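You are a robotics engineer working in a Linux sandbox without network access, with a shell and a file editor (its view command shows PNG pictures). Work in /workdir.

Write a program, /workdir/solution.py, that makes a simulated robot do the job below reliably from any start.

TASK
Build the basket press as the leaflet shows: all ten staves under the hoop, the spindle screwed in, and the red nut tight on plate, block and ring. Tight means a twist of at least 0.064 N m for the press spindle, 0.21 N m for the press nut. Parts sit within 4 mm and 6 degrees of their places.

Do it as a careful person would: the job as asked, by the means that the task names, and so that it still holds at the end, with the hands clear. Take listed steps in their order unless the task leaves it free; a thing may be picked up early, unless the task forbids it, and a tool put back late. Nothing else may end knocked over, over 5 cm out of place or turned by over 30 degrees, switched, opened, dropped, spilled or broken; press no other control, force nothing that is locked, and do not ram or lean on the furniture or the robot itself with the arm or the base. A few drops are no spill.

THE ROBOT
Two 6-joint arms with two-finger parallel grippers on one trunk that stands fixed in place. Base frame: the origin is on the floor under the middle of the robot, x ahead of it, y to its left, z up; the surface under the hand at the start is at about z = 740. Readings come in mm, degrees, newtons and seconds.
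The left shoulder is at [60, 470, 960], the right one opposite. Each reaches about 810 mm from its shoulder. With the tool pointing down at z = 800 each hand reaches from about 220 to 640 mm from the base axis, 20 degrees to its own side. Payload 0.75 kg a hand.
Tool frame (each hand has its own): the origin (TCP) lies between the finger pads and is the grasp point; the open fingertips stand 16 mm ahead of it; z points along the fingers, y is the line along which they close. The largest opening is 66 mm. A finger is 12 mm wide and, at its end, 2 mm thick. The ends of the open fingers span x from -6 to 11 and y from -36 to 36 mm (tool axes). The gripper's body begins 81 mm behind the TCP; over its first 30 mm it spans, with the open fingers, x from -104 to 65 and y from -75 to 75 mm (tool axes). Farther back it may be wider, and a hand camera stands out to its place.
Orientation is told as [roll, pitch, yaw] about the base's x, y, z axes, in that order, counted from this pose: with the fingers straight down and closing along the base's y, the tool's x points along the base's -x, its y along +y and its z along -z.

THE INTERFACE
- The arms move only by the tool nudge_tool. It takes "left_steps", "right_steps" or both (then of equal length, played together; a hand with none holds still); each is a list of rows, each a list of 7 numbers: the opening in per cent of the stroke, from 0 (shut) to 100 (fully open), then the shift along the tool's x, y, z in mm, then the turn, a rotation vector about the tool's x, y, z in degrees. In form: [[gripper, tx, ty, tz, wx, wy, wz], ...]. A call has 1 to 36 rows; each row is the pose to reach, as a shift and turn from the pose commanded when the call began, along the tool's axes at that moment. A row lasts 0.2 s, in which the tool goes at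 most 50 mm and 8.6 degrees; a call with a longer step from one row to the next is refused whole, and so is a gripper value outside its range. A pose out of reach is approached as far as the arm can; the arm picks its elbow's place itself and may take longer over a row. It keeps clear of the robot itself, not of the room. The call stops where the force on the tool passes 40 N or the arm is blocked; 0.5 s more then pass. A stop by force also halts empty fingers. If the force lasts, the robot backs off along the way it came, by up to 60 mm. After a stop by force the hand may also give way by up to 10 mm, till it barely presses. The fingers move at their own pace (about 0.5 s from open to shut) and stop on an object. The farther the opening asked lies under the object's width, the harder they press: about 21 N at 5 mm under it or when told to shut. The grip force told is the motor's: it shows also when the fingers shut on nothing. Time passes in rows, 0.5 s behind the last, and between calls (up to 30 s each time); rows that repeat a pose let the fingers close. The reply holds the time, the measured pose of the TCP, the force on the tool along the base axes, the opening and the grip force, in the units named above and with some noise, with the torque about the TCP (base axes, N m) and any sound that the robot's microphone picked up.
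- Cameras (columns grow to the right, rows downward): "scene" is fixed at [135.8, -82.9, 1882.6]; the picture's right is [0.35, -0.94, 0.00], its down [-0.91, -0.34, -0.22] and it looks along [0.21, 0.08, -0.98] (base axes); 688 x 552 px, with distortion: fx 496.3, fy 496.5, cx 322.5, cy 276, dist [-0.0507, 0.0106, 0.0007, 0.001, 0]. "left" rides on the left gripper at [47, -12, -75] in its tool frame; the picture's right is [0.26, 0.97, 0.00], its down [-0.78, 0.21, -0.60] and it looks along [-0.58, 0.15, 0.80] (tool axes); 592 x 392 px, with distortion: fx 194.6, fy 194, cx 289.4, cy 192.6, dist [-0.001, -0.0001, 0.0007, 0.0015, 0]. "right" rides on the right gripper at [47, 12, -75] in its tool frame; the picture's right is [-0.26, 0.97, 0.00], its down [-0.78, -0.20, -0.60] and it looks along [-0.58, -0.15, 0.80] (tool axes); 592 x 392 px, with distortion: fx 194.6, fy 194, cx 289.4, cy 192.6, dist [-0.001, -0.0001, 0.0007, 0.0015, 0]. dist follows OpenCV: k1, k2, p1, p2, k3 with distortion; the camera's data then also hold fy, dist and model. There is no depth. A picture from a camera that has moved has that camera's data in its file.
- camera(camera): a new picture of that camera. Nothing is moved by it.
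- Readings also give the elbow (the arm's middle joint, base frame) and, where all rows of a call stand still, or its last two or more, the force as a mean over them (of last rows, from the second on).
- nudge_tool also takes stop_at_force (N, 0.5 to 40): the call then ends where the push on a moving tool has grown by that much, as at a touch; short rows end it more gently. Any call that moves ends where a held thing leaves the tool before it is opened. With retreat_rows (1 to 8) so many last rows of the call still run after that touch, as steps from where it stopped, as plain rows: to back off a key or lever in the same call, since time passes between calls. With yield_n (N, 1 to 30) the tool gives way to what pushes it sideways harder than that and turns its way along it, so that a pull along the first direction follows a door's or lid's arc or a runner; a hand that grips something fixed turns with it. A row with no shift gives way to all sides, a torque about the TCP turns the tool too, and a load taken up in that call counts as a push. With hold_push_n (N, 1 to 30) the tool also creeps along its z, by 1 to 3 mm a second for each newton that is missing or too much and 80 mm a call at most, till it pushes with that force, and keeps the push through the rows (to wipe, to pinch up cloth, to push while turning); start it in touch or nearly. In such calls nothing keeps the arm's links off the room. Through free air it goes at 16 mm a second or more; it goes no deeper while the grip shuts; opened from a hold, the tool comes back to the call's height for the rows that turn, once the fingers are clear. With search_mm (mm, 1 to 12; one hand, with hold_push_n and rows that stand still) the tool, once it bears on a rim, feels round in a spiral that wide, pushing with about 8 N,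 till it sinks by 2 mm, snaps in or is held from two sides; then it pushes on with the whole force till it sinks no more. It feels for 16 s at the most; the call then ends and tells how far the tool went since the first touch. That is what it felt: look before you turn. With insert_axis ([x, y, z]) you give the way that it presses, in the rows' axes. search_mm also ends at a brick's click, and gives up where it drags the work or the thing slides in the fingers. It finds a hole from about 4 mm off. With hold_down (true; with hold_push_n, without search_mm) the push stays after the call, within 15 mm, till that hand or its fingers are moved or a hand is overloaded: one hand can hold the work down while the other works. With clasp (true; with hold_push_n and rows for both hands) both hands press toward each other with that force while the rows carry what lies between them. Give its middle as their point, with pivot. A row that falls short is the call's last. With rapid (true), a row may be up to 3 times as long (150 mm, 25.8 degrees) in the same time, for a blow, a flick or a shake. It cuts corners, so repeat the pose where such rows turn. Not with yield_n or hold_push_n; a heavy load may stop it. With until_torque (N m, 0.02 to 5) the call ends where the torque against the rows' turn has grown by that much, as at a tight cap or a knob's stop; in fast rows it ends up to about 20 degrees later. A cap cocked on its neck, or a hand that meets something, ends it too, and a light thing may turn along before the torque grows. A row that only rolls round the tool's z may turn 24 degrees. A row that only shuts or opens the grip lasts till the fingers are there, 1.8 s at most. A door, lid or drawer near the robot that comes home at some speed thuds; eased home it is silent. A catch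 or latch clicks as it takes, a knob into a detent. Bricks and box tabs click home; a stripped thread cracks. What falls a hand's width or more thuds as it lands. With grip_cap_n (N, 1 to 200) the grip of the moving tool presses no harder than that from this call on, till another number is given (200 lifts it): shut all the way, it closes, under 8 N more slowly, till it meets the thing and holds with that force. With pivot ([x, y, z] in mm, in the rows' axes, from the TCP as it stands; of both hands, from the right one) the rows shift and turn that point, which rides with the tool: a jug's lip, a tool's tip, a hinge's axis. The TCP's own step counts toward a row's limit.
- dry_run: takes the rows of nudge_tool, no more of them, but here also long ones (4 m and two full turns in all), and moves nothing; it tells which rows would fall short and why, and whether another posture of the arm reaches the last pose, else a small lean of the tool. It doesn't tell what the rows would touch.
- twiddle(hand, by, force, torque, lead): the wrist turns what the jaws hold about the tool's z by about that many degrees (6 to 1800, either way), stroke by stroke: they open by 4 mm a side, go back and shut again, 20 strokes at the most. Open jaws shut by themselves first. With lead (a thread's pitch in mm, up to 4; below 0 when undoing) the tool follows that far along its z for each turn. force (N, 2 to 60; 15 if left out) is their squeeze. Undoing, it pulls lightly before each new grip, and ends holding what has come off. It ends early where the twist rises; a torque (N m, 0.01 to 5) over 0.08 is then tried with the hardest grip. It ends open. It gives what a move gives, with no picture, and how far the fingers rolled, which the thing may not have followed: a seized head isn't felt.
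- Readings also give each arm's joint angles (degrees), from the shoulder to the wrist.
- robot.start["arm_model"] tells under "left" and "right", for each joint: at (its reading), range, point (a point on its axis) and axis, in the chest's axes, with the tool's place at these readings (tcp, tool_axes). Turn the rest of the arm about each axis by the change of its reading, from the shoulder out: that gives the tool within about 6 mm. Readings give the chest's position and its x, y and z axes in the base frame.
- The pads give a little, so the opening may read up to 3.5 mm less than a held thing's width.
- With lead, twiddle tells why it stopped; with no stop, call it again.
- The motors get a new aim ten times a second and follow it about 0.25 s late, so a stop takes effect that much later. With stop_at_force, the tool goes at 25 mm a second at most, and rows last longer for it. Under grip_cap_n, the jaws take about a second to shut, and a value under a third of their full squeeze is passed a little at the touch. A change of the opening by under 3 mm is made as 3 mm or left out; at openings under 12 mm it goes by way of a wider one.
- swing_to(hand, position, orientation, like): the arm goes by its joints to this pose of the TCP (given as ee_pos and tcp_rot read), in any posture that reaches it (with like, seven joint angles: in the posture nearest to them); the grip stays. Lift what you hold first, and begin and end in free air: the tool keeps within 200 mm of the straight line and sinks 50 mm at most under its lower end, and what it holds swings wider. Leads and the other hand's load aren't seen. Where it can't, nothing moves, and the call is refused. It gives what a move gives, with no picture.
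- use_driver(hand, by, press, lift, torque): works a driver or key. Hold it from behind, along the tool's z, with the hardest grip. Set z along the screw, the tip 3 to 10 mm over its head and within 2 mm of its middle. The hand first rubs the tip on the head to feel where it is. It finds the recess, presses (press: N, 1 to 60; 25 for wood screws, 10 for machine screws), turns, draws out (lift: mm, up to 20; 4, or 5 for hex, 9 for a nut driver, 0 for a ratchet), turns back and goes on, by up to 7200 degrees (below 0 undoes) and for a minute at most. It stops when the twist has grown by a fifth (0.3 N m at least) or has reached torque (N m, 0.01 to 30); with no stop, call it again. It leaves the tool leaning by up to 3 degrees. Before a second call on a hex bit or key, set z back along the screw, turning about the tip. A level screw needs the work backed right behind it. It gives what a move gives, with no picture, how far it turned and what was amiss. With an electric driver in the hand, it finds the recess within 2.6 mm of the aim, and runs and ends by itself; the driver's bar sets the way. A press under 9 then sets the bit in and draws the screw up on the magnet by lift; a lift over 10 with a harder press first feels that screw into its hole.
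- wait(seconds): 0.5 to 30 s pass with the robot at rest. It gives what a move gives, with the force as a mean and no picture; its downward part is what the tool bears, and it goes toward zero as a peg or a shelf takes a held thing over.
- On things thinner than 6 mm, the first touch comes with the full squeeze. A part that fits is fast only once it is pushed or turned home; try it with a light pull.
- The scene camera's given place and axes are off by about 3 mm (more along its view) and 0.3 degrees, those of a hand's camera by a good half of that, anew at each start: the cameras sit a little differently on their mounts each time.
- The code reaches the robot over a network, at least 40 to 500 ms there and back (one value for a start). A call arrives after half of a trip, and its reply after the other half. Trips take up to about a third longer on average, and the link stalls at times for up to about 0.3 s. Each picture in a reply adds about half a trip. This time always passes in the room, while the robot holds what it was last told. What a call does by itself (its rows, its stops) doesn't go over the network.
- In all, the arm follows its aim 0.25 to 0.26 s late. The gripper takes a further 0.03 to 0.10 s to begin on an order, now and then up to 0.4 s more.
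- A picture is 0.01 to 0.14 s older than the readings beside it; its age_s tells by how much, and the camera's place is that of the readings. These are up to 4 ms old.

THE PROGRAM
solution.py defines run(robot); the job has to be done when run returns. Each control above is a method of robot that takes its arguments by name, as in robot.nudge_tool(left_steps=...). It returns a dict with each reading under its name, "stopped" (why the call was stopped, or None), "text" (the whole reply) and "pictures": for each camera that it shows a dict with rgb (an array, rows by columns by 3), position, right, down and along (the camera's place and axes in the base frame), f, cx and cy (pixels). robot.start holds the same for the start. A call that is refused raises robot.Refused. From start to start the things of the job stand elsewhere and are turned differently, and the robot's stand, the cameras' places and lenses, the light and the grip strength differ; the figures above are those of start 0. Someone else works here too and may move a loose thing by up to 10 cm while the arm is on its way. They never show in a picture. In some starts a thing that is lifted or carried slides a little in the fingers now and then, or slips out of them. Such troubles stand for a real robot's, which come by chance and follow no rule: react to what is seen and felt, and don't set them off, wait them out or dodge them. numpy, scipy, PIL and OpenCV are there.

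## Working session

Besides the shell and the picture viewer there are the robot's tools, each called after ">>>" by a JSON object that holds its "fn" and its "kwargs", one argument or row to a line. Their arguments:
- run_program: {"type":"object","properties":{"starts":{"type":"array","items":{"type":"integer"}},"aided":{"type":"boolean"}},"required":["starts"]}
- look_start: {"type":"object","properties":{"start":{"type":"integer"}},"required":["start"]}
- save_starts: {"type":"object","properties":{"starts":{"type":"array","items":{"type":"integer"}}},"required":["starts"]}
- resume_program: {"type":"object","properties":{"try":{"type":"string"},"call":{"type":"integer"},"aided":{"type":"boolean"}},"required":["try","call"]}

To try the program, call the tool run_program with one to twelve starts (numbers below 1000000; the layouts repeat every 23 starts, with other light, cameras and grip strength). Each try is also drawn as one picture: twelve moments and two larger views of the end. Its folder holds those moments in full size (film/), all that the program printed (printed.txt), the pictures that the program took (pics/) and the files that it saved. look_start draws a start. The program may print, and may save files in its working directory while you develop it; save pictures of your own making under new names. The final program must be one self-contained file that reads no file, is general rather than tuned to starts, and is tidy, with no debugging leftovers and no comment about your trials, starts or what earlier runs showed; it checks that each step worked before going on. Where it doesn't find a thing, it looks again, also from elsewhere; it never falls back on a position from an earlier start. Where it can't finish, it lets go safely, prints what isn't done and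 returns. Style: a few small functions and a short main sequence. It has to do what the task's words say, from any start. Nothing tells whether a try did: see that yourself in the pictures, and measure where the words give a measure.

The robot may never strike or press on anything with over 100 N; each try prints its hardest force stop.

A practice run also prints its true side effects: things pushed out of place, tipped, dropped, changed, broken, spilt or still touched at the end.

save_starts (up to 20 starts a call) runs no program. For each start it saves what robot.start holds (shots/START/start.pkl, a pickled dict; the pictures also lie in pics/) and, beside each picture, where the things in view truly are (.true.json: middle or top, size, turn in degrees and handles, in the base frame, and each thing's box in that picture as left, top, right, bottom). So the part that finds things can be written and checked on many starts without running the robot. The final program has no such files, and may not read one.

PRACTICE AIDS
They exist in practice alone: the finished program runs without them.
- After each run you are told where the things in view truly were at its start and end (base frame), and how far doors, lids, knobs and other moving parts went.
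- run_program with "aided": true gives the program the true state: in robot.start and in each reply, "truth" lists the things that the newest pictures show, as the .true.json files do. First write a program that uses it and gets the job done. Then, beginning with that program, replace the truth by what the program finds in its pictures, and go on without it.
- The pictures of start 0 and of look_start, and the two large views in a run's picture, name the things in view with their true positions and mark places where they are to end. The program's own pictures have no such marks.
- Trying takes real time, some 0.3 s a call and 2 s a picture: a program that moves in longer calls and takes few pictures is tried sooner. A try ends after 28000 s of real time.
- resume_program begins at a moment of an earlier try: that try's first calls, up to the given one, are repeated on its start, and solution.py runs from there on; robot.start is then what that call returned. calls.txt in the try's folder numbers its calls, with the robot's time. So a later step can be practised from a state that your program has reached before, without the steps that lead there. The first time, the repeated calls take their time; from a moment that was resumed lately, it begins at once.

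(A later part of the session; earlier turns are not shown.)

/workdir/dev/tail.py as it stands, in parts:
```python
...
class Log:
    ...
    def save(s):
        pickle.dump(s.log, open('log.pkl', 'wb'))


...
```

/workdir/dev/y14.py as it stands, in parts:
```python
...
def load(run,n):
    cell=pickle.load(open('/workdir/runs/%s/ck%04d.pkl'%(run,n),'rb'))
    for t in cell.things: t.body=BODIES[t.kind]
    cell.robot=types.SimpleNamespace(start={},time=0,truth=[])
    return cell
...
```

>>> {"fn": "run_program", "kwargs": {
  "starts": [134,135,136,137,138,139,140,141,142,143,144,145]
}}

```text
start 134: the program ran to its end; ended at 1906 s after 998 calls; force stops 0; side effects: none; picture: runs/060_start134/film.png
truly, at the start (base frame, mm): oak stave middle [469.0, 409.0, 800.0], turned -96.0 degrees; oak stave middle [464.0, 367.0, 800.0], turned -96.0 degrees; oak stave middle [460.0, 325.0, 800.0], turned -96.0 degrees; oak stave middle [456.0, 284.0, 800.0], turned -96.0 degrees; oak stave middle [452.0, 242.0, 800.0], turned -96.0 degrees; oak stave middle [548.0, 401.0, 800.0], turned -96.0 degrees; oak stave middle [544.0, 359.0, 800.0], turned -96.0 degrees; oak stave middle [540.0, 317.0, 800.0], turned -96.0 degrees; oak stave middle [536.0, 276.0, 800.0], turned -96.0 degrees; oak stave middle [531.0, 234.0, 800.0], turned -96.0 degrees; basket hoop middle [369.0, -122.0, 749.0], turned -144.0 degrees; press plate middle [617.0, -148.0, 784.0], turned -70.0 degrees; pressure block middle [583.0, -320.0, 751.0], turned 83.0 degrees; thrust ring middle [302.0, -289.0, 745.0], turned 79.0 degrees; press spindle middle [449.0, -339.0, 819.0], turned -103.0 degrees; press nut middle [377.0, 52.0, 753.0], turned 19.0 degrees
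truly, at the end (base frame, mm): oak stave middle [527.0, -20.0, 832.0], turned 162.0 degrees; oak stave middle [563.0, -19.0, 832.0], turned 18.0 degrees; oak stave middle [527.0, 90.0, 832.0], turned -162.0 degrees; oak stave middle [500.0, 68.0, 832.0], turned -126.0 degrees; oak stave middle [603.0, 35.0, 832.0], turned -90.0 degrees; oak stave middle [499.0, 1.0, 832.0], turned 127.0 degrees; oak stave middle [591.0, 2.0, 832.0], turned 54.0 degrees; oak stave middle [591.0, 69.0, 832.0], turned 126.0 degrees; oak stave middle [563.0, 90.0, 832.0], turned 162.0 degrees; oak stave middle [487.0, 35.0, 832.0], turned 90.0 degrees; basket hoop middle [545.0, 36.0, 876.0], turned -122.0 degrees; press plate middle [545.0, 35.0, 826.0], turned -102.0 degrees; pressure block middle [545.0, 35.0, 881.0], turned 55.0 degrees; thrust ring middle [545.0, 35.0, 897.0], turned -6.0 degrees; press nut middle [545.0, 35.0, 915.0], turned 38.0 degrees; pressure gauge middle [468.0, 520.0, 790.0], turned -90.0 degrees
The press is built.

start 135: the program ran to its end; ended at 2025 s after 910 calls; force stops 0; side effects: none; picture: runs/060_start135/film.png
truly, at the start (base frame, mm): oak stave middle [539.0, 429.0, 800.0], turned -112.0 degrees; oak stave middle [523.0, 390.0, 800.0], turned -112.0 degrees; oak stave middle [507.0, 352.0, 800.0], turned -112.0 degrees; oak stave middle [491.0, 313.0, 800.0], turned -112.0 degrees; oak stave middle [475.0, 274.0, 800.0], turned -112.0 degrees; oak stave middle [613.0, 399.0, 800.0], turned -112.0 degrees; oak stave middle [597.0, 360.0, 800.0], turned -112.0 degrees; oak stave middle [581.0, 321.0, 800.0], turned -112.0 degrees; oak stave middle [565.0, 282.0, 800.0], turned -112.0 degrees; oak stave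 middle [549.0, 243.0, 800.0], turned -112.0 degrees; basket hoop middle [396.0, -4.0, 749.0], turned -178.0 degrees; press plate middle [536.0, -55.0, 784.0], turned -89.0 degrees; pressure block middle [474.0, -302.0, 751.0], turned -20.0 degrees; thrust ring middle [388.0, -274.0, 745.0], turned 173.0 degrees; press spindle middle [464.0, -188.0, 819.0], turned -85.0 degrees; press nut middle [362.0, 165.0, 753.0], turned -104.0 degrees
truly, at the end (base frame, mm): oak stave middle [591.0, 119.0, 832.0], turned -54.0 degrees; oak stave middle [527.0, 30.0, 832.0], turned -17.0 degrees; oak stave middle [487.0, 85.0, 832.0], turned -90.0 degrees; oak stave middle [603.0, 85.0, 832.0], turned 90.0 degrees; oak stave middle [563.0, 30.0, 832.0], turned -162.0 degrees; oak stave middle [498.0, 119.0, 832.0], turned -126.0 degrees; oak stave middle [527.0, 140.0, 832.0], turned 18.0 degrees; oak stave middle [591.0, 51.0, 832.0], turned -126.0 degrees; oak stave middle [498.0, 51.0, 832.0], turned 126.0 degrees; basket hoop middle [544.0, 85.0, 876.0], turned -141.0 degrees; press plate middle [545.0, 85.0, 826.0], turned -14.0 degrees; pressure block middle [545.0, 85.0, 881.0], turned -81.0 degrees; thrust ring middle [546.0, 85.0, 897.0], turned -82.0 degrees; press spindle middle [545.0, 85.0, 845.0], turned 25.0 degrees; press nut middle [545.0, 85.0, 915.0], turned 16.0 degrees; pressure gauge middle [468.0, 570.0, 790.0], turned -90.0 degrees
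The press is built.

start 136: the program ran to its end; ended at 2101 s after 902 calls; force stops 0; side effects: none; picture: runs/060_start136/film.png
truly, at the start (base frame, mm): oak stave middle [455.0, 145.0, 800.0], turned -124.0 degrees; oak stave middle [432.0, 110.0, 800.0], turned -124.0 degrees; oak stave middle [409.0, 75.0, 800.0], turned -124.0 degrees; oak stave middle [386.0, 40.0, 800.0], turned -124.0 degrees; oak stave middle [362.0, 5.0, 800.0], turned -124.0 degrees; oak stave middle [522.0, 101.0, 800.0], turned -124.0 degrees; oak stave middle [499.0, 66.0, 800.0], turned -124.0 degrees; oak stave middle [475.0, 31.0, 800.0], turned -124.0 degrees; oak stave middle [452.0, -4.0, 800.0], turned -124.0 degrees; oak stave middle [429.0, -39.0, 800.0], turned -124.0 degrees; basket hoop middle [318.0, -372.0, 749.0], turned 113.0 degrees; press plate middle [555.0, -364.0, 784.0], turned 111.0 degrees; pressure block middle [764.0, -399.0, 751.0], turned -126.0 degrees; thrust ring middle [467.0, -471.0, 745.0], turned 43.0 degrees; press spindle middle [592.0, -533.0, 819.0], turned -92.0 degrees; press nut middle [329.0, -166.0, 753.0], turned -36.0 degrees
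truly, at the end (base frame, mm): oak stave middle [592.0, -199.0, 832.0], turned -128.0 degrees; oak stave middle [499.0, -198.0, 832.0], turned -55.0 degrees; oak stave middle [602.0, -165.0, 832.0], turned -90.0 degrees; oak stave middle [527.0, -111.0, 832.0], turned -162.0 degrees; oak stave middle [592.0, -132.0, 832.0], turned 125.0 degrees; oak stave middle [527.0, -220.0, 832.0], turned 163.0 degrees; oak stave middle [487.0, -165.0, 832.0], turned -90.0 degrees; oak stave middle [563.0, -110.0, 832.0], turned 162.0 degrees; oak stave middle [499.0, -131.0, 832.0], turned -126.0 degrees; basket hoop middle [545.0, -165.0, 876.0], turned 166.0 degrees; press plate middle [544.0, -166.0, 826.0], turned 119.0 degrees; pressure block middle [545.0, -165.0, 881.0], turned -22.0 degrees; thrust ring middle [545.0, -165.0, 897.0], turned 42.0 degrees; press spindle middle [545.0, -165.0, 845.0], turned 30.0 degrees; press nut middle [545.0, -165.0, 915.0], turned -63.0 degrees; pressure gauge middle [468.0, 320.0, 790.0], turned -90.0 degrees
The press is built.

start 137: the program ran to its end; ended at 2279 s after 1148 calls; force stops 0; side effects: none; picture: runs/060_start137/film.png
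truly, at the start (base frame, mm): oak stave middle [519.0, 393.0, 800.0], turned -86.0 degrees; oak stave middle [521.0, 351.0, 800.0], turned -86.0 degrees; oak stave middle [524.0, 309.0, 800.0], turned -86.0 degrees; oak stave middle [527.0, 267.0, 800.0], turned -86.0 degrees; oak stave middle [530.0, 226.0, 800.0], turned -86.0 degrees; oak stave middle [598.0, 398.0, 800.0], turned -86.0 degrees; oak stave middle [601.0, 357.0, 800.0], turned -86.0 degrees; oak stave middle [604.0, 315.0, 800.0], turned -86.0 degrees; oak stave middle [607.0, 273.0, 800.0], turned -86.0 degrees; oak stave middle [609.0, 231.0, 800.0], turned -86.0 degrees; basket hoop middle [466.0, -164.0, 749.0], turned 14.0 degrees; press plate middle [645.0, -46.0, 784.0], turned -180.0 degrees; pressure block middle [320.0, -302.0, 751.0], turned -93.0 degrees; thrust ring middle [533.0, -416.0, 745.0], turned 49.0 degrees; press spindle middle [644.0, -189.0, 819.0], turned -114.0 degrees; press nut middle [401.0, 31.0, 753.0], turned -59.0 degrees
truly, at the end (base frame, mm): oak stave middle [589.0, 3.0, 832.0], turned 54.0 degrees; oak stave middle [589.0, 67.0, 832.0], turned 126.0 degrees; oak stave middle [527.0, 90.0, 832.0], turned -162.0 degrees; oak stave middle [563.0, 90.0, 832.0], turned 161.0 degrees; oak stave middle [600.0, 35.0, 832.0], turned -90.0 degrees; oak stave middle [498.0, 68.0, 832.0], turned -126.0 degrees; oak stave middle [527.0, -20.0, 832.0], turned -18.0 degrees; oak stave middle [563.0, -19.0, 832.0], turned -162.0 degrees; oak stave middle [498.0, 1.0, 832.0], turned -54.0 degrees; oak stave middle [488.0, 35.0, 832.0], turned -90.0 degrees; basket hoop middle [544.0, 36.0, 876.0], turned -48.0 degrees; press plate middle [545.0, 36.0, 826.0], turned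 23.0 degrees; pressure block middle [545.0, 35.0, 881.0], turned 12.0 degrees; thrust ring middle [545.0, 34.0, 897.0], turned 0.0 degrees; press nut middle [545.0, 35.0, 915.0], turned -149.0 degrees; pressure gauge middle [468.0, 520.0, 790.0], turned -90.0 degrees
Trouble with the plate: stopped in row 5 (right hand): the arm was blocked; the commanded pose is now the measured one.
The press is built.

start 138: the program ran to its end; ended at 2374 s after 1063 calls; force stops 0; side effects: none; picture: runs/060_start138/film.png
truly, at the start (base frame, mm): oak stave middle [404.0, 340.0, 800.0], turned -91.0 degrees; oak stave middle [404.0, 298.0, 800.0], turned -91.0 degrees; oak stave middle [403.0, 256.0, 800.0], turned -91.0 degrees; oak stave middle [403.0, 214.0, 800.0], turned -91.0 degrees; oak stave middle [402.0, 172.0, 800.0], turned -91.0 degrees; oak stave middle [484.0, 340.0, 800.0], turned -91.0 degrees; oak stave middle [484.0, 298.0, 800.0], turned -91.0 degrees; oak stave middle [483.0, 256.0, 800.0], turned -91.0 degrees; oak stave middle [483.0, 214.0, 800.0], turned -91.0 degrees; oak stave middle [482.0, 172.0, 800.0], turned -91.0 degrees; basket hoop middle [598.0, -126.0, 749.0], turned -75.0 degrees; press plate middle [739.0, -366.0, 784.0], turned -80.0 degrees; pressure block middle [306.0, -347.0, 751.0], turned -99.0 degrees; thrust ring middle [333.0, -151.0, 745.0], turned -152.0 degrees; press spindle middle [482.0, -315.0, 819.0], turned -93.0 degrees; press nut middle [407.0, 50.0, 753.0], turned 139.0 degrees
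truly, at the end (base frame, mm): oak stave middle [527.0, -20.0, 832.0], turned 162.0 degrees; oak stave middle [591.0, 1.0, 832.0], turned 54.0 degrees; oak stave middle [498.0, 69.0, 832.0], turned 54.0 degrees; oak stave middle [562.0, 90.0, 832.0], turned 162.0 degrees; oak stave middle [591.0, 69.0, 832.0], turned 126.0 degrees; oak stave middle [498.0, 1.0, 832.0], turned 126.0 degrees; oak stave middle [487.0, 35.0, 832.0], turned 90.0 degrees; oak stave middle [562.0, -19.0, 832.0], turned -162.0 degrees; oak stave middle [528.0, 90.0, 832.0], turned -162.0 degrees; oak stave middle [601.0, 35.0, 832.0], turned -90.0 degrees; basket hoop middle [544.0, 34.0, 876.0], turned -59.0 degrees; press plate middle [544.0, 35.0, 826.0], turned -2.0 degrees; pressure block middle [545.0, 35.0, 881.0], turned -170.0 degrees; thrust ring middle [546.0, 35.0, 897.0], turned 99.0 degrees; press nut middle [545.0, 35.0, 915.0], turned 30.0 degrees; stave holder middle [432.0, 261.0, 754.0], turned -90.0 degrees
Trouble with starting the nut: the nut is not where it was.
The press is built.

start 139: the program ran to its end; ended at 2976 s after 1242 calls; force stops 0; side effects: none; picture: runs/060_start139/film.png
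truly, at the start (base frame, mm): oak stave middle [462.0, 387.0, 800.0], turned -60.0 degrees; oak stave middle [483.0, 350.0, 800.0], turned -60.0 degrees; oak stave middle [503.0, 314.0, 800.0], turned -60.0 degrees; oak stave middle [524.0, 277.0, 800.0], turned -60.0 degrees; oak stave middle [545.0, 241.0, 800.0], turned -60.0 degrees; oak stave middle [532.0, 426.0, 800.0], turned -60.0 degrees; oak stave middle [552.0, 390.0, 800.0], turned -60.0 degrees; oak stave middle [573.0, 353.0, 800.0], turned -60.0 degrees; oak stave middle [594.0, 316.0, 800.0], turned -60.0 degrees; oak stave middle [614.0, 280.0, 800.0], turned -60.0 degrees; basket hoop middle [346.0, 71.0, 749.0], turned 171.0 degrees; press plate middle [565.0, -136.0, 784.0], turned 108.0 degrees; pressure block middle [615.0, -381.0, 751.0], turned -93.0 degrees; thrust ring middle [394.0, -144.0, 745.0], turned -20.0 degrees; press spindle middle [474.0, -316.0, 819.0], turned -107.0 degrees; press nut middle [361.0, 287.0, 753.0], turned 163.0 degrees
truly, at the end (base frame, mm): oak stave middle [589.0, 67.0, 832.0], turned 126.0 degrees; oak stave middle [499.0, 1.0, 832.0], turned 125.0 degrees; oak stave middle [501.0, 67.0, 832.0], turned 54.0 degrees; oak stave middle [589.0, 3.0, 832.0], turned -126.0 degrees; oak stave middle [488.0, 35.0, 832.0], turned -90.0 degrees; oak stave middle [527.0, 90.0, 832.0], turned -162.0 degrees; oak stave middle [562.0, 90.0, 832.0], turned 162.0 degrees; oak stave middle [527.0, -19.0, 832.0], turned -18.0 degrees; oak stave middle [563.0, -20.0, 832.0], turned -162.0 degrees; oak stave middle [599.0, 35.0, 832.0], turned -90.0 degrees; basket hoop middle [547.0, 36.0, 876.0], turned -97.0 degrees; press plate middle [545.0, 35.0, 826.0], turned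 -175.0 degrees; pressure block middle [545.0, 35.0, 881.0], turned -106.0 degrees; thrust ring middle [545.0, 36.0, 897.0], turned 70.0 degrees; press nut middle [545.0, 35.0, 915.0], turned 22.0 degrees; pressure gauge middle [468.0, 520.0, 790.0], turned -90.0 degrees
Trouble with the other five staves: the stave is not in its place.
Trouble with starting the spindle: the spindle slipped from the fingers.
Trouble with starting the spindle: the fingers missed the spindle.
The press is built.

start 140: the program ran to its end; ended at 2231 s after 997 calls; force stops 0; side effects: none; picture: runs/060_start140/film.png
truly, at the start (base frame, mm): oak stave middle [505.0, 367.0, 800.0], turned -89.0 degrees; oak stave middle [506.0, 325.0, 800.0], turned -89.0 degrees; oak stave middle [506.0, 283.0, 800.0], turned -89.0 degrees; oak stave middle [507.0, 241.0, 800.0], turned -89.0 degrees; oak stave middle [507.0, 199.0, 800.0], turned -89.0 degrees; oak stave middle [585.0, 368.0, 800.0], turned -89.0 degrees; oak stave middle [586.0, 326.0, 800.0], turned -89.0 degrees; oak stave middle [586.0, 284.0, 800.0], turned -89.0 degrees; oak stave middle [587.0, 242.0, 800.0], turned -89.0 degrees; oak stave middle [587.0, 200.0, 800.0], turned -89.0 degrees; basket hoop middle [454.0, -169.0, 749.0], turned 21.0 degrees; press plate middle [629.0, -130.0, 784.0], turned -97.0 degrees; pressure block middle [697.0, -254.0, 751.0], turned 116.0 degrees; thrust ring middle [368.0, -310.0, 745.0], turned -49.0 degrees; press spindle middle [580.0, -358.0, 819.0], turned -120.0 degrees; press nut middle [361.0, 90.0, 753.0], turned 173.0 degrees
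truly, at the end (base frame, mm): oak stave middle [528.0, -20.0, 832.0], turned 162.0 degrees; oak stave middle [592.0, 1.0, 832.0], turned 54.0 degrees; oak stave middle [591.0, 69.0, 832.0], turned 126.0 degrees; oak stave middle [527.0, 89.0, 832.0], turned -162.0 degrees; oak stave middle [562.0, 87.0, 832.0], turned 162.0 degrees; oak stave middle [563.0, -19.0, 832.0], turned 18.0 degrees; oak stave middle [488.0, 35.0, 832.0], turned 90.0 degrees; oak stave middle [498.0, 1.0, 832.0], turned -54.0 degrees; oak stave middle [499.0, 69.0, 832.0], turned -127.0 degrees; oak stave middle [603.0, 35.0, 832.0], turned -90.0 degrees; basket hoop middle [546.0, 34.0, 876.0], turned 107.0 degrees; press plate middle [545.0, 35.0, 826.0], turned -129.0 degrees; pressure block middle [546.0, 35.0, 881.0], turned 118.0 degrees; thrust ring middle [545.0, 35.0, 897.0], turned -123.0 degrees; press spindle middle [545.0, 35.0, 845.0], turned 14.0 degrees; press nut middle [545.0, 35.0, 915.0], turned -154.0 degrees
The press is built.

start 141: the program ran to its end; ended at 2075 s after 1026 calls; force stops 0; side effects: none; picture: runs/060_start141/film.png
truly, at the start (base frame, mm): oak stave middle [528.0, 350.0, 800.0], turned -98.0 degrees; oak stave middle [523.0, 308.0, 800.0], turned -98.0 degrees; oak stave middle [517.0, 267.0, 800.0], turned -98.0 degrees; oak stave middle [511.0, 225.0, 800.0], turned -98.0 degrees; oak stave middle [505.0, 183.0, 800.0], turned -98.0 degrees; oak stave middle [608.0, 339.0, 800.0], turned -98.0 degrees; oak stave middle [602.0, 297.0, 800.0], turned -98.0 degrees; oak stave middle [596.0, 256.0, 800.0], turned -98.0 degrees; oak stave middle [590.0, 214.0, 800.0], turned -98.0 degrees; oak stave middle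 [585.0, 172.0, 800.0], turned -98.0 degrees; basket hoop middle [366.0, -120.0, 749.0], turned 165.0 degrees; press plate middle [562.0, -127.0, 784.0], turned 68.0 degrees; pressure block middle [710.0, -265.0, 751.0], turned 131.0 degrees; thrust ring middle [491.0, -375.0, 745.0], turned -175.0 degrees; press spindle middle [558.0, -246.0, 819.0], turned -119.0 degrees; press nut middle [410.0, 58.0, 753.0], turned 139.0 degrees
truly, at the end (base frame, mm): oak stave middle [592.0, 1.0, 832.0], turned 54.0 degrees; oak stave middle [563.0, 89.0, 832.0], turned 162.0 degrees; oak stave middle [591.0, 68.0, 832.0], turned 126.0 degrees; oak stave middle [527.0, 89.0, 832.0], turned -162.0 degrees; oak stave middle [487.0, 35.0, 832.0], turned -90.0 degrees; oak stave middle [499.0, 68.0, 832.0], turned -126.0 degrees; oak stave middle [563.0, -20.0, 832.0], turned -162.0 degrees; oak stave middle [527.0, -20.0, 832.0], turned -18.0 degrees; oak stave middle [498.0, 1.0, 832.0], turned -54.0 degrees; oak stave middle [600.0, 35.0, 832.0], turned -90.0 degrees; basket hoop middle [543.0, 35.0, 876.0], turned 160.0 degrees; press plate middle [545.0, 35.0, 826.0], turned 43.0 degrees; pressure block middle [544.0, 35.0, 881.0], turned 148.0 degrees; thrust ring middle [544.0, 35.0, 897.0], turned -27.0 degrees; press nut middle [545.0, 35.0, 915.0], turned 41.0 degrees; pressure gauge middle [468.0, 520.0, 790.0], turned -90.0 degrees
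The press is built.

start 142: the program ran to its end; ended at 2174 s after 1091 calls; force stops 0; side effects: none; picture: runs/060_start142/film.png
truly, at the start (base frame, mm): oak stave middle [410.0, 440.0, 800.0], turned -88.0 degrees; oak stave middle [411.0, 398.0, 800.0], turned -88.0 degrees; oak stave middle [413.0, 356.0, 800.0], turned -88.0 degrees; oak stave middle [414.0, 314.0, 800.0], turned -88.0 degrees; oak stave middle [415.0, 272.0, 800.0], turned -88.0 degrees; oak stave middle [490.0, 443.0, 800.0], turned -88.0 degrees; oak stave middle [491.0, 401.0, 800.0], turned -88.0 degrees; oak stave middle [493.0, 359.0, 800.0], turned -88.0 degrees; oak stave middle [494.0, 317.0, 800.0], turned -88.0 degrees; oak stave middle [495.0, 275.0, 800.0], turned -88.0 degrees; basket hoop middle [481.0, -135.0, 749.0], turned -89.0 degrees; press plate middle [627.0, -36.0, 784.0], turned -89.0 degrees; pressure block middle [459.0, -299.0, 751.0], turned -10.0 degrees; thrust ring middle [373.0, -147.0, 745.0], turned 3.0 degrees; press spindle middle [567.0, -308.0, 819.0], turned -81.0 degrees; press nut middle [347.0, 102.0, 753.0], turned -96.0 degrees
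truly, at the end (base frame, mm): oak stave middle [499.0, 51.0, 832.0], turned 126.0 degrees; oak stave middle [527.0, 30.0, 832.0], turned 162.0 degrees; oak stave middle [563.0, 30.0, 832.0], turned -161.0 degrees; oak stave middle [563.0, 139.0, 832.0], turned 161.0 degrees; oak stave middle [591.0, 118.0, 832.0], turned 126.0 degrees; oak stave middle [488.0, 85.0, 832.0], turned 90.0 degrees; oak stave middle [591.0, 51.0, 832.0], turned 54.0 degrees; oak stave middle [528.0, 140.0, 832.0], turned -162.0 degrees; oak stave middle [499.0, 118.0, 832.0], turned 54.0 degrees; oak stave middle [603.0, 85.0, 832.0], turned -90.0 degrees; basket hoop middle [544.0, 86.0, 876.0], turned 122.0 degrees; press plate middle [545.0, 85.0, 826.0], turned -86.0 degrees; pressure block middle [545.0, 85.0, 881.0], turned -86.0 degrees; thrust ring middle [545.0, 85.0, 897.0], turned -90.0 degrees; press spindle middle [545.0, 85.0, 845.0], turned 50.0 degrees; press nut middle [545.0, 85.0, 915.0], turned 35.0 degrees
The press is built.

start 143: the program ran to its end; ended at 2490 s after 1247 calls; force stops 0; side effects: none; picture: runs/060_start143/film.png
truly, at the start (base frame, mm): oak stave middle [502.0, 328.0, 800.0], turned -82.0 degrees; oak stave middle [508.0, 286.0, 800.0], turned -82.0 degrees; oak stave middle [514.0, 245.0, 800.0], turned -82.0 degrees; oak stave middle [520.0, 203.0, 800.0], turned -82.0 degrees; oak stave middle [525.0, 162.0, 800.0], turned -82.0 degrees; oak stave middle [581.0, 339.0, 800.0], turned -82.0 degrees; oak stave middle [587.0, 298.0, 800.0], turned -82.0 degrees; oak stave middle [593.0, 256.0, 800.0], turned -82.0 degrees; oak stave middle [599.0, 214.0, 800.0], turned -82.0 degrees; oak stave middle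 [605.0, 173.0, 800.0], turned -82.0 degrees; basket hoop middle [370.0, -87.0, 749.0], turned -19.0 degrees; press plate middle [667.0, -125.0, 784.0], turned -102.0 degrees; pressure block middle [433.0, -253.0, 751.0], turned 73.0 degrees; thrust ring middle [415.0, -359.0, 745.0], turned -57.0 degrees; press spindle middle [567.0, -266.0, 819.0], turned -99.0 degrees; press nut middle [714.0, 250.0, 753.0], turned -60.0 degrees
truly, at the end (base frame, mm): oak stave middle [613.0, 40.0, 832.0], turned 162.0 degrees; oak stave middle [650.0, -15.0, 832.0], turned -90.0 degrees; oak stave middle [577.0, 40.0, 832.0], turned -162.0 degrees; oak stave middle [612.0, -68.0, 832.0], turned -162.0 degrees; oak stave middle [641.0, -49.0, 832.0], turned -126.0 degrees; oak stave middle [550.0, 18.0, 832.0], turned -126.0 degrees; oak stave middle [540.0, -15.0, 832.0], turned -90.0 degrees; oak stave middle [640.0, 18.0, 832.0], turned -54.0 degrees; oak stave middle [548.0, -49.0, 832.0], turned -54.0 degrees; oak stave middle [578.0, -70.0, 832.0], turned 162.0 degrees; basket hoop middle [596.0, -16.0, 876.0], turned -135.0 degrees; press plate middle [594.0, -15.0, 826.0], turned -115.0 degrees; pressure block middle [595.0, -15.0, 881.0], turned -167.0 degrees; thrust ring middle [595.0, -15.0, 897.0], turned -133.0 degrees; press nut middle [595.0, -15.0, 915.0], turned 94.0 degrees; pressure gauge middle [518.0, 470.0, 790.0], turned -90.0 degrees
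Trouble with starting the spindle: the spindle is not in its place.
The press is built.

start 144: the program ran to its end; ended at 2103 s after 1080 calls; force stops 0; side effects: none; picture: runs/060_start144/film.png
truly, at the start (base frame, mm): oak stave middle [577.0, 419.0, 800.0], turned -112.0 degrees; oak stave middle [562.0, 380.0, 800.0], turned -112.0 degrees; oak stave middle [546.0, 341.0, 800.0], turned -112.0 degrees; oak stave middle [531.0, 302.0, 800.0], turned -112.0 degrees; oak stave middle [515.0, 263.0, 800.0], turned -112.0 degrees; oak stave middle [652.0, 389.0, 800.0], turned -112.0 degrees; oak stave middle [636.0, 350.0, 800.0], turned -112.0 degrees; oak stave middle [620.0, 311.0, 800.0], turned -112.0 degrees; oak stave middle [605.0, 272.0, 800.0], turned -112.0 degrees; oak stave middle [589.0, 233.0, 800.0], turned -112.0 degrees; basket hoop middle [363.0, 8.0, 749.0], turned 80.0 degrees; press plate middle [583.0, -101.0, 784.0], turned -105.0 degrees; pressure block middle [434.0, -310.0, 751.0], turned -60.0 degrees; thrust ring middle [526.0, -233.0, 745.0], turned -64.0 degrees; press spindle middle [580.0, -318.0, 819.0], turned -121.0 degrees; press nut middle [412.0, 213.0, 753.0], turned -21.0 degrees
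truly, at the end (base frame, mm): oak stave middle [603.0, 35.0, 832.0], turned 90.0 degrees; oak stave middle [498.0, 68.0, 832.0], turned -126.0 degrees; oak stave middle [527.0, 89.0, 832.0], turned 18.0 degrees; oak stave middle [563.0, 90.0, 832.0], turned -18.0 degrees; oak stave middle [591.0, 69.0, 832.0], turned 126.0 degrees; oak stave middle [498.0, 2.0, 832.0], turned 126.0 degrees; oak stave middle [527.0, -20.0, 832.0], turned 161.0 degrees; oak stave middle [563.0, -19.0, 832.0], turned 18.0 degrees; oak stave middle [489.0, 35.0, 832.0], turned 90.0 degrees; oak stave middle [592.0, 1.0, 832.0], turned -126.0 degrees; basket hoop middle [546.0, 36.0, 876.0], turned 68.0 degrees; press plate middle [545.0, 36.0, 826.0], turned -119.0 degrees; pressure block middle [545.0, 36.0, 881.0], turned 75.0 degrees; thrust ring middle [545.0, 36.0, 897.0], turned 8.0 degrees; press nut middle [545.0, 35.0, 915.0], turned -157.0 degrees; pressure gauge middle [468.0, 520.0, 790.0], turned -90.0 degrees
Trouble with the ring: the ring slipped from the fingers.
The press is built.

start 145: the program ran to its end; ended at 2553 s after 1098 calls; force stops 0; side effects: none; picture: runs/060_start145/film.png
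truly, at the start (base frame, mm): oak stave middle [493.0, 403.0, 800.0], turned -88.0 degrees; oak stave middle [495.0, 361.0, 800.0], turned -88.0 degrees; oak stave middle [496.0, 319.0, 800.0], turned -88.0 degrees; oak stave middle [497.0, 277.0, 800.0], turned -88.0 degrees; oak stave middle [499.0, 235.0, 800.0], turned -88.0 degrees; oak stave middle [573.0, 405.0, 800.0], turned -88.0 degrees; oak stave middle [575.0, 363.0, 800.0], turned -88.0 degrees; oak stave middle [576.0, 321.0, 800.0], turned -88.0 degrees; oak stave middle [577.0, 279.0, 800.0], turned -88.0 degrees; oak stave middle [579.0, 237.0, 800.0], turned -88.0 degrees; basket hoop middle [348.0, -131.0, 749.0], turned -174.0 degrees; press plate middle [587.0, -79.0, 784.0], turned 80.0 degrees; pressure block middle [498.0, -213.0, 751.0], turned -59.0 degrees; thrust ring middle [314.0, -266.0, 745.0], turned -2.0 degrees; press spindle middle [640.0, -307.0, 819.0], turned -57.0 degrees; press nut middle [347.0, 124.0, 753.0], turned -109.0 degrees
truly, at the end (base frame, mm): oak stave middle [528.0, -17.0, 832.0], turned 162.0 degrees; oak stave middle [589.0, 3.0, 832.0], turned 54.0 degrees; oak stave middle [501.0, 67.0, 832.0], turned -126.0 degrees; oak stave middle [591.0, 69.0, 832.0], turned 126.0 degrees; oak stave middle [528.0, 87.0, 832.0], turned -162.0 degrees; oak stave middle [562.0, -17.0, 832.0], turned 18.0 degrees; oak stave middle [562.0, 87.0, 832.0], turned 162.0 degrees; oak stave middle [487.0, 35.0, 832.0], turned 91.0 degrees; oak stave middle [498.0, 1.0, 832.0], turned -54.0 degrees; oak stave middle [600.0, 35.0, 832.0], turned -90.0 degrees; basket hoop middle [544.0, 36.0, 876.0], turned -151.0 degrees; press plate middle [544.0, 35.0, 826.0], turned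 63.0 degrees; pressure block middle [545.0, 35.0, 881.0], turned 28.0 degrees; thrust ring middle [546.0, 34.0, 897.0], turned 102.0 degrees; press nut middle [545.0, 35.0, 915.0], turned -3.0 degrees; pressure gauge middle [468.0, 520.0, 790.0], turned -90.0 degrees
The press is built.
```

```bash
cd /workdir; grep -B16 -A22 -m1 "TROUBLE" runs/060_start137/o.txt | cut -c1-170; echo; grep -A70 -m1 "TROUBLE the spindle slipped" runs/060_start139/o.txt | grep -v "  fit " | cut -c1-170 | head -40
```

```text
 767     fit base 12 0.68* 0.72 l767:0.73/322
 767     guess spindle 0.64* 0.64
 767   placed [-0.2  0.  -0.  -0.1 -0.   0. ] 
 767 STEP ['the plate'] t=1548 cpu=291
 767 plan plate R12/w42/t50/z91/d20 to seat t=1548 cpu=292
 770   approach right [ 0.  0. 50.]
 773     fit base 18 0.74* r773:0.77/167
 773     fit plate 1 0.71* 0.92* r773:0.98/86
 775     fit plate 1 0.92* r775:0.96/114
 780   gripped 41.4 miss [ 0.2 -1.5 -0.9] [-0.2 -0.6 -0.3]
 781   leave right [ 29.3 -28.6  28.7]
 783     fit plate 1 0.90* r783:0.93/123
 783   in hand [ 1.6 -0.2  0.6  0.3 -0.8 -0.4] 
 783   approach right [ 0.  0. 12.]
 783   leave right [-13.1 -22.9  24.5]
 785   REPLY nudge_tool stopped in row 5 (right hand): the arm was blocked; the commanded pose is now the measured one []
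 785 TROUBLE stopped in row 5 (right hand): the arm was blocked; the commanded pose is now the measured one t=1587 cpu=296
 785   leave right [ 0.  0. 65.]
 790     fit base 18 0.48* 0.51 0.54 r789:0.49/227 l790:0.57/480
 790     fit plate 1 0.80* r789:0.83/139
 790     fit plate 1 0.63* l790:0.66/103
 790   shown [ 2.8  0.1 -3.1  1.2 -6.9 -1.6] 
 791   approach right [ 0.  0. 12.]
 793     fit base 18 0.75* r793:0.77/177
 793     fit plate 1 0.53* 0.80* r793:0.83/139
 799     fit base 18 0.63* 0.66 r798:0.71/153 l799:0.62/137
 799     fit plate 1 0.82* r798:0.85/139
 799     fit plate 1 0.64* l799:0.68/102
 799   align [-4.1  5.2  2.3  0.9  1.6  0.2] 
 804     fit base 18 0.65* 0.67 r803:0.71/152 l804:0.65/130
 804     fit plate 1 0.53* 0.80* r803:0.83/138
 804     fit plate 1 0.60* l804:0.63/106
 804   align [-0.8  2.4 -0.   1.6  1.7  0.2] 
 810     fit base 18 0.67* 0.67 r809:0.70/160 l810:0.65/127
 810     fit plate 1 0.49* 0.82* r809:0.85/138
 810     fit plate 1 0.63* l810:0.66/104
 810   align [ 2.3  7.3  2.7  1.1 -1.1  0. ] 
 815     fit base 18 0.67* 0.67 r814:0.70/158 l815:0.66/133
 815     fit plate 1 0.51* 0.80* r814:0.83/137

 592 TROUBLE the spindle slipped from the fingers t=1403 cpu=348
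 612     guess spindle 0.55* 0.56 0.56 0.34 0.46 0.42 0.26 0.32
 612   searched 0.55 holder [ 472.2 -313.9  818.6] [-0. -0.  1.] 
 629     guess spindle 0.59* 0.58 0.57 0.46 0.39 0.55 0.47
 629   searched 0.59 holder [ 472.2 -313.9  818.3] [-0. -0.  1.] 
 629 plan spindle R1/w13/t70/z73/d0 to [380.   0. 840.] t=1564 cpu=468
 630   approach right [-22.3  41.6  16.5]
 641   gripped 13.0 miss [ 0.1 -0.3 -0. ] [-0.7  0.5  1.2]
 642   leave right [ 0.  0. 36.]
 644   in hand [ 0.3  0.5  0.4 -0.3  0.7  0.9] 
 646 plan spindle L1/w13/t30/z137/d0 to seat t=1640 cpu=471
 647   approach left [-12.5  22.1  43.1]
 657 TROUBLE the fingers missed the spindle t=1665 cpu=477
 658   leave left [-27.3  41.    8.7]
 663   shown [-1.   0.6 -4.1 -0.2 -2.9  0.7] 
 665   approach right [ 0.  0. 12.]
 674   align [ 1.9 -4.5  0.8 -0.3  1.3 -4.3] 
 680   align [ 0.4 -4.9  0.4  0.2  2.7  1.6] 
 686   align [ 2.5 -2.1  3.4 -0.6  0.1 -0.8] 
 690   align [ 0.4 -3.1 -0.9 -0.7  0.2 -0.8] 
 695   align [ 1.3 -2.9 -1.1 -0.1 -0.3 -0.7] 
 699   down [ 0.7  0.8 35.5] 0.0 [-0.1 -0.2 -1.2]
 700   down [ 0.6  0.8 30.9] 0.4 [-0.5 -0.7  0.2]
 701   down [ 0.3  0.5 27.8] 1.9 [-3.9 -4.7  2.5]
 702   down [ 1.7  1.3 27.4] 6.5 [-5.9 -3.7  9.3]
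 703   down [ 2.3  1.9 26.6] 10.8 [-5.6 -2.1 12. ]
 704   wiggled [-2.6  1.8 20.   0.4 -0.6  0.7] [-2.2 -1.2  8.7] 
 706   height 22.2 owed 5.4 
 708   leave right [-23.4  56.   23.3]
```

```bash
cd /workdir && cat dev/rd.py | head -20; python3 dev/rd.py 060_start137 780 787 | cut -c1-220; awk '$1>=646 && $1<=658' runs/060_start139/o.txt | cut -c1-150; python3 dev/rd.py 060_start139 654 658 | cut -c1-220; ls runs/060_start137/pics | grep -E "^8(1|2|3)[0-9]_.*png" | tr '\n' ' '
```

```text
"rd.py RUN first last [name]: readings and the truth of the nearest thing"
import sys,pickle,numpy as np
log=pickle.load(open(f'/workdir/runs/{sys.argv[1]}/log.pkl','rb'));a,b=map(int,sys.argv[2:4]);nm=sys.argv[4] if len(sys.argv)>4 else ''
for n,name,k,r in log:
    if a<=n<=b and name!='camera' and 'refused' not in r:
        s='left' if 'left_steps' in k else 'right';rows=k.get(s+'_steps',[]);p=np.array(r[s+'_ee_pos'])
        T=[t for t in r.get('truth') or [] if nm in t['name']];t=min(T,key=lambda t:np.linalg.norm(p-t['centre'])) if T else None
        print(n,s[0],len(rows),'t%.0f'%r['time'],p.round().astype(int).tolist(),'w',r[s+'_gripper_width'],'g',r[s+'_finger_force'],'F',np.round(r[s+'_contact_force']).astype(int).tolist(),t and (t['name'].split()[-1],[int(c) for c in t['centre']],int(t['yaw']),t['tilt']),(r['stopped'] or '')[:60])
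780 r 3 t1578 [640, -46, 834] w 41.4 g 27.2 F [0, -1, 0] None 
781 r 5 t1580 [639, -47, 839] w 41.4 g 27.3 F [-1, 0, -2] None 
782 r 4 t1582 [667, -80, 860] w 41.4 g 27.2 F [-6, -4, -1] None 
784 r 3 t1585 [646, -102, 833] w 41.4 g 26.7 F [25, 11, -5] None 
785 r 24 t1587 [640, -105, 834] w 41.6 g 27.1 F [-1, 1, -1] None stopped in row 5 (right hand): the arm was blocked; the comm
786 r 5 t1589 [638, -107, 891] w 41.6 g 26.9 F [1, 0, -3] None 
787 r 22 t1594 [379, 2, 931] w 41.6 g 27.1 F [0, 0, 0] None 
 646 plan spindle L1/w13/t30/z137/d0 to seat t=1640 cpu=471
 647   approach left [-12.5  22.1  43.1]
 649     fit base 18 0.67* 0.67 l649:0.68/456
 649     fit spindle 1 0.39* 0.59* l649:0.66/44
 651     fit base 18 0.70* 0.70 l651:0.71/468
 651     fit spindle 1 0.57* 0.58 l651:0.63/54
 657 TROUBLE the fingers missed the spindle t=1665 cpu=477
 658   leave left [-27.3  41.    8.7]
654 l 3 t1661 [376, -5, 966] w 29.7 g 0.1 F [0, 0, 2] None 
655 l 2 t1662 [375, -5, 967] w 29.7 g 0.1 F [-2, 5, -1] None 
656 l 2 t1664 [377, -4, 968] w 29.7 g 0.1 F [-4, 5, -2] None 
657 l 3 t1665 [377, -5, 968] w 0.0 g 26.1 F [-3, 3, 1] None 
658 l 3 t1667 [377, -4, 968] w 9.9 g 0.0 F [-3, 4, -1] None 
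818_left.png 824_right.png 827_right.png 835_right.png 
```

```bash
cd /workdir && python3 - <<'E'
import pickle,numpy as np
np.set_printoptions(suppress=True,precision=1,linewidth=200)
log=pickle.load(open('runs/060_start137/log.pkl','rb'))
for n,name,k,r in log:
    if 780<=n<=786 and name!='camera':
        print(n,r['right_joint angles'],r['right_ee_pos'],r['right_tcp_rot'],r['right_contact_force'])
        if n in (782,784,785): print(np.array(k['right_steps'])[:6]); print(r['text'][-300:] if n==784 else '')
E
python3 - <<'E'
from PIL import Image
P='/workdir/runs/060_start139/pics/'
import glob
fs=sorted(glob.glob(P+'*.png'),key=lambda f:int(f.split('/')[-1].split('_')[0]))
print([f.split('/')[-1] for f in fs if 690<int(f.split('/')[-1].split('_')[0])<730])
E
```

```text
780 [30.2, 62.3, 0.0, 44.1, 40.9, 34.6, -56.9] [640.3, -46.3, 833.8] [-2.1, -49.9, 62.0] [0.2, -1.0, -0.5]
781 [30.2, 62.2, 0.0, 42.4, 37.8, 37.3, -53.1] [638.9, -46.9, 839.3] [-0.6, -48.4, 60.9] [-1.0, 0.5, -2.1]
782 [26.2, 64.9, 0.0, 32.4, 34.6, 45.9, -50.1] [667.4, -79.7, 860.3] [-0.4, -47.6, 60.3] [-5.7, -3.5, -1.3]
[[  0.   23.7  -9.8   7.4  -0.3   2.3   0.7]
 [  0.   19.9 -19.9   0.9  -0.3   2.3   0.7]
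 [  0.   16.2 -30.   -5.6  -0.3   2.3   0.7]
 [  0.   12.5 -40.  -12.2  -0.2   2.3   0.7]]

784 [25.2, 59.2, 0.0, 47.4, 38.5, 42.4, -57.0] [645.6, -101.5, 833.3] [1.7, -44.2, 59.7] [25.2, 11.2, -5.1]
[[  0.   -9.   -2.6 -23.6   0.8  -0.7  -0.3]
 [  0.   -8.7  -2.6 -35.4   0.8  -0.6  -0.3]
 [  0.   -8.4  -2.7 -47.1   0.9  -0.5  -0.3]]
ght_finger_force: 26.7
right_joint angles: [25.2, 59.2, 0.0, 47.4, 38.5, 42.4, -57.0]
right_elbow: [320.9, -347.0, 1061.9]
right joints allow a turn about the tool's z of: [230.0, -120.0]
chest position: [-0.3, 0.1, 960.0]
chest axes: [[1.0, 0.0, 0.0001], [0.0, 1.0, -0.0001], [-0.0001, 0.0001, 1.0]]
785 [25.0, 58.7, 0.0, 47.5, 37.8, 45.0, -54.9] [639.9, -104.6, 834.3] [4.8, -42.6, 57.6] [-0.6, 0.7, -0.9]
[[  0.   16.3   8.9  14.8  -1.7   1.8   0.5]
 [  0.   -8.    8.7  -4.   -1.2  -0.1   0.1]
 [  0.  -31.1   9.4 -23.4  -0.9  -1.8  -0.3]
 [  0.  -45.3  11.4 -41.4  -0.8  -1.7  -0.6]
 [  0.  -59.3  14.1 -59.8  -0.7  -1.7  -0.6]
 [  0.  -72.5  17.1 -78.6  -0.6  -1.6  -0.5]]

786 [24.9, 54.8, 0.0, 43.7, 32.7, 52.2, -47.6] [638.5, -107.1, 891.0] [5.3, -41.4, 56.9] [1.2, 0.4, -3.1]
['696_right.png', '701_left.png', '703_left.png', '715_right.png', '716_left.png', '721_right.png', '726_right.png', '727_left.png']
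```

```bash
cd /workdir && cat > dev/y34.py <<'E'
"y34.py RUNGLOB...: calls whose result is far from the command"
import pickle,numpy as np,glob,sys
from scipy.spatial.transform import Rotation as Ro
np.set_printoptions(suppress=True,precision=0,linewidth=200)
D=np.diag([-1.,1,-1]);low=0;tot=0
for g in sys.argv[1:]:
  for f in sorted(glob.glob(f'/workdir/runs/{g}/log.pkl')):
    log=pickle.load(open(f,'rb'));prev=None
    for n,name,k,r in log:
        if name!='nudge_tool' or 'refused' in r: continue
        s='left' if 'left_steps' in k else 'right';row=np.array(k[s+'_steps'][-1])
        if prev is not None and not r['stopped']:
            R=Ro.from_euler('xyz',prev[s+'_tcp_rot'],degrees=True).as_matrix()@D
            want=R@row[1:4];got=np.array(r[s+'_ee_pos'])-prev[s+'_ee_pos']
            tot+=1;low+=prev[s+'_joint angles'][3]<34
            if np.linalg.norm(want-got)>22+.09*np.linalg.norm(want)+.3*np.linalg.norm(row[4:]) and abs(row[0]-0)>=0 and np.linalg.norm(want-got)>36:
                print(f.split('/')[-2],n,s[0],'want',want,'got',got,'q',np.array(prev[s+'_joint angles'])[[1,3,5]],np.array(r[s+'_joint angles'])[[1,3,5]],'F',np.array(r[s+'_contact_force']),'w',r[s+'_gripper_width'])
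        prev=r
print(tot,low)
E
python3 dev/y34.py '052_*' '057_*' '059_*' '060_*' | cut -c1-190 | tail -30
```

```text
059_start128 1033 l want [ 17. -73.  38.] got [ 56. -36.  37.] q [34. 72. 40.] [49. 40. 56.] F [-6.  4. -1.] w 0.0
059_start129 588 r want [-1. -0. 40.] got [-3. -1.  3.] q [53. 48. 44.] [54. 44. 48.] F [ 11.  11. -10.] w 13.0
059_start129 1001 l want [ 38. -64.  33.] got [ 74. -12.  40.] q [34. 74. 39.] [46. 48. 50.] F [-6.  4. -0.] w 0.0
059_start130 1272 r want [76.  1. 34.] got [44. 44. 32.] q [31. 77. 40.] [43. 50. 54.] F [-4. -4. -1.] w 0.0
059_start131 913 r want [-0.  1. 40.] got [-0. -0.  1.] q [55. 42. 47.] [58. 36. 52.] F [ 17.  10. -21.] w 11.6
059_start131 1379 r want [10. 10.  1.] got [24.  8. 46.] q [49. 57. 28.] [55. 40. 40.] F [-4. -6.  0.] w 0.0
059_start132 1002 l want [ 26. -80.  44.] got [ 65. -22.  36.] q [32. 74. 50.] [46. 43. 65.] F [-4.  3. -1.] w 0.0
059_start133 1011 l want [ 11. -79.  33.] got [ 57. -31.  29.] q [33. 76. 35.] [46. 48. 49.] F [-7.  4. -2.] w 0.0
060_start134 80 l want [-2.  1. 24.] got [ -6.   2. -14.] q [59. 38. 54.] [58. 41. 53.] F [ 6. -7. -2.] w 26.9
060_start134 571 r want [ 0.  1. 39.] got [-4. -0.  3.] q [54. 43. 49.] [56. 38. 54.] F [  1.   1. -14.] w 13.0
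060_start134 992 l want [ 35. -66.  27.] got [ 74. -17.  35.] q [33. 76. 37.] [46. 48. 49.] F [-5.  5. -1.] w 0.0
060_start135 904 l want [ 18. -81.  42.] got [ 61. -30.  40.] q [30. 78. 45.] [43. 49. 60.] F [-5.  3. -1.] w 0.0
060_start136 896 r want [64. 29. 36.] got [32. 68. 44.] q [27. 82. 53.] [34. 63. 60.] F [-4. -4. -2.] w 0.0
060_start137 666 r want [ 0.  1. 46.] got [-3. -2.  3.] q [50. 51. 40.] [52. 46. 46.] F [  7.   3. -20.] w 13.0
060_start137 784 r want [-12. -26.  38.] got [-22. -22. -27.] q [65. 32. 46.] [59. 47. 42.] F [25. 11. -5.] w 41.4
060_start137 1142 l want [ 20. -77.  18.] got [ 69. -22.  32.] q [34. 75. 38.] [47. 47. 51.] F [-6.  4. -1.] w 0.0
060_start138 1056 l want [ 24. -80.  29.] got [ 70. -25.  39.] q [34. 73. 41.] [48. 41. 56.] F [-6.  3. -0.] w 0.0
060_start139 797 l want [-0.  1. 40.] got [-1.  1.  2.] q [45. 56. 51.] [47. 51. 56.] F [ 13. -12. -14.] w 13.0
060_start139 956 r want [-2. -2. 26.] got [ -2.  -4. -17.] q [45. 55. 33.] [45. 56. 34.] F [ 5.  4. -2.] w 40.9
060_start139 1235 l want [ 10. -87.  20.] got [ 62. -35.  35.] q [33. 75. 38.] [48. 45. 52.] F [-6.  4. -0.] w 0.0
060_start140 991 l want [ 28. -70.  23.] got [ 68. -26.  32.] q [32. 76. 35.] [46. 48. 49.] F [-6.  4. -1.] w 0.0
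060_start141 605 r want [ 2. -1. 41.] got [-4. -1.  4.] q [50. 52. 37.] [51. 49. 42.] F [  6.   7. -12.] w 13.4
060_start141 1001 l want [16. 37. 36.] got [-7.  6. 42.] q [46. 55. 42.] [42. 55. 46.] F [ 2. -0. -2.] w 0.0
060_start141 1020 l want [ 33. -66.  30.] got [ 74. -17.  36.] q [34. 75. 38.] [46. 48. 49.] F [-5.  5. -1.] w 0.0
060_start142 1085 l want [ 28. -75.  45.] got [ 68. -19.  40.] q [31. 76. 48.] [44. 46. 63.] F [-5.  3. -2.] w 0.0
060_start143 1094 r want [-1. -1. 40.] got [-1. -1.  1.] q [49. 51. 39.] [50. 47. 44.] F [ 23.  16. -17.] w 28.2
060_start143 1240 r want [87. -4. 18.] got [36. 60. 34.] q [38. 73. 20.] [54. 43. 38.] F [-3. -5. -0.] w 0.0
060_start144 1074 l want [ 14. -85.  26.] got [ 68. -27.  40.] q [32. 77. 35.] [46. 48. 49.] F [-6.  3. -1.] w 0.0
060_start145 1092 l want [  6. -82.  36.] got [ 48. -40.  36.] q [34. 74. 38.] [47. 46. 52.] F [-6.  3. -1.] w 0.0
40781 1464
```

```bash
cd /workdir && python3 - <<'E'
from PIL import Image
P='/workdir/runs/060_start139/pics/'
fs=['696_right','701_left','703_left','715_right','716_left']
W=Image.new('RGB',(592*3,392*2))
for i,f in enumerate(fs): W.paste(Image.open(P+f+'.png').convert('RGB'),(592*(i%3),392*(i//3)))
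W.paste(Image.open('/workdir/runs/060_start137/pics/827_right.png').convert('RGB'),(592*2,392))
W.save('view/a.png')
E
```

```text
(no output)
```

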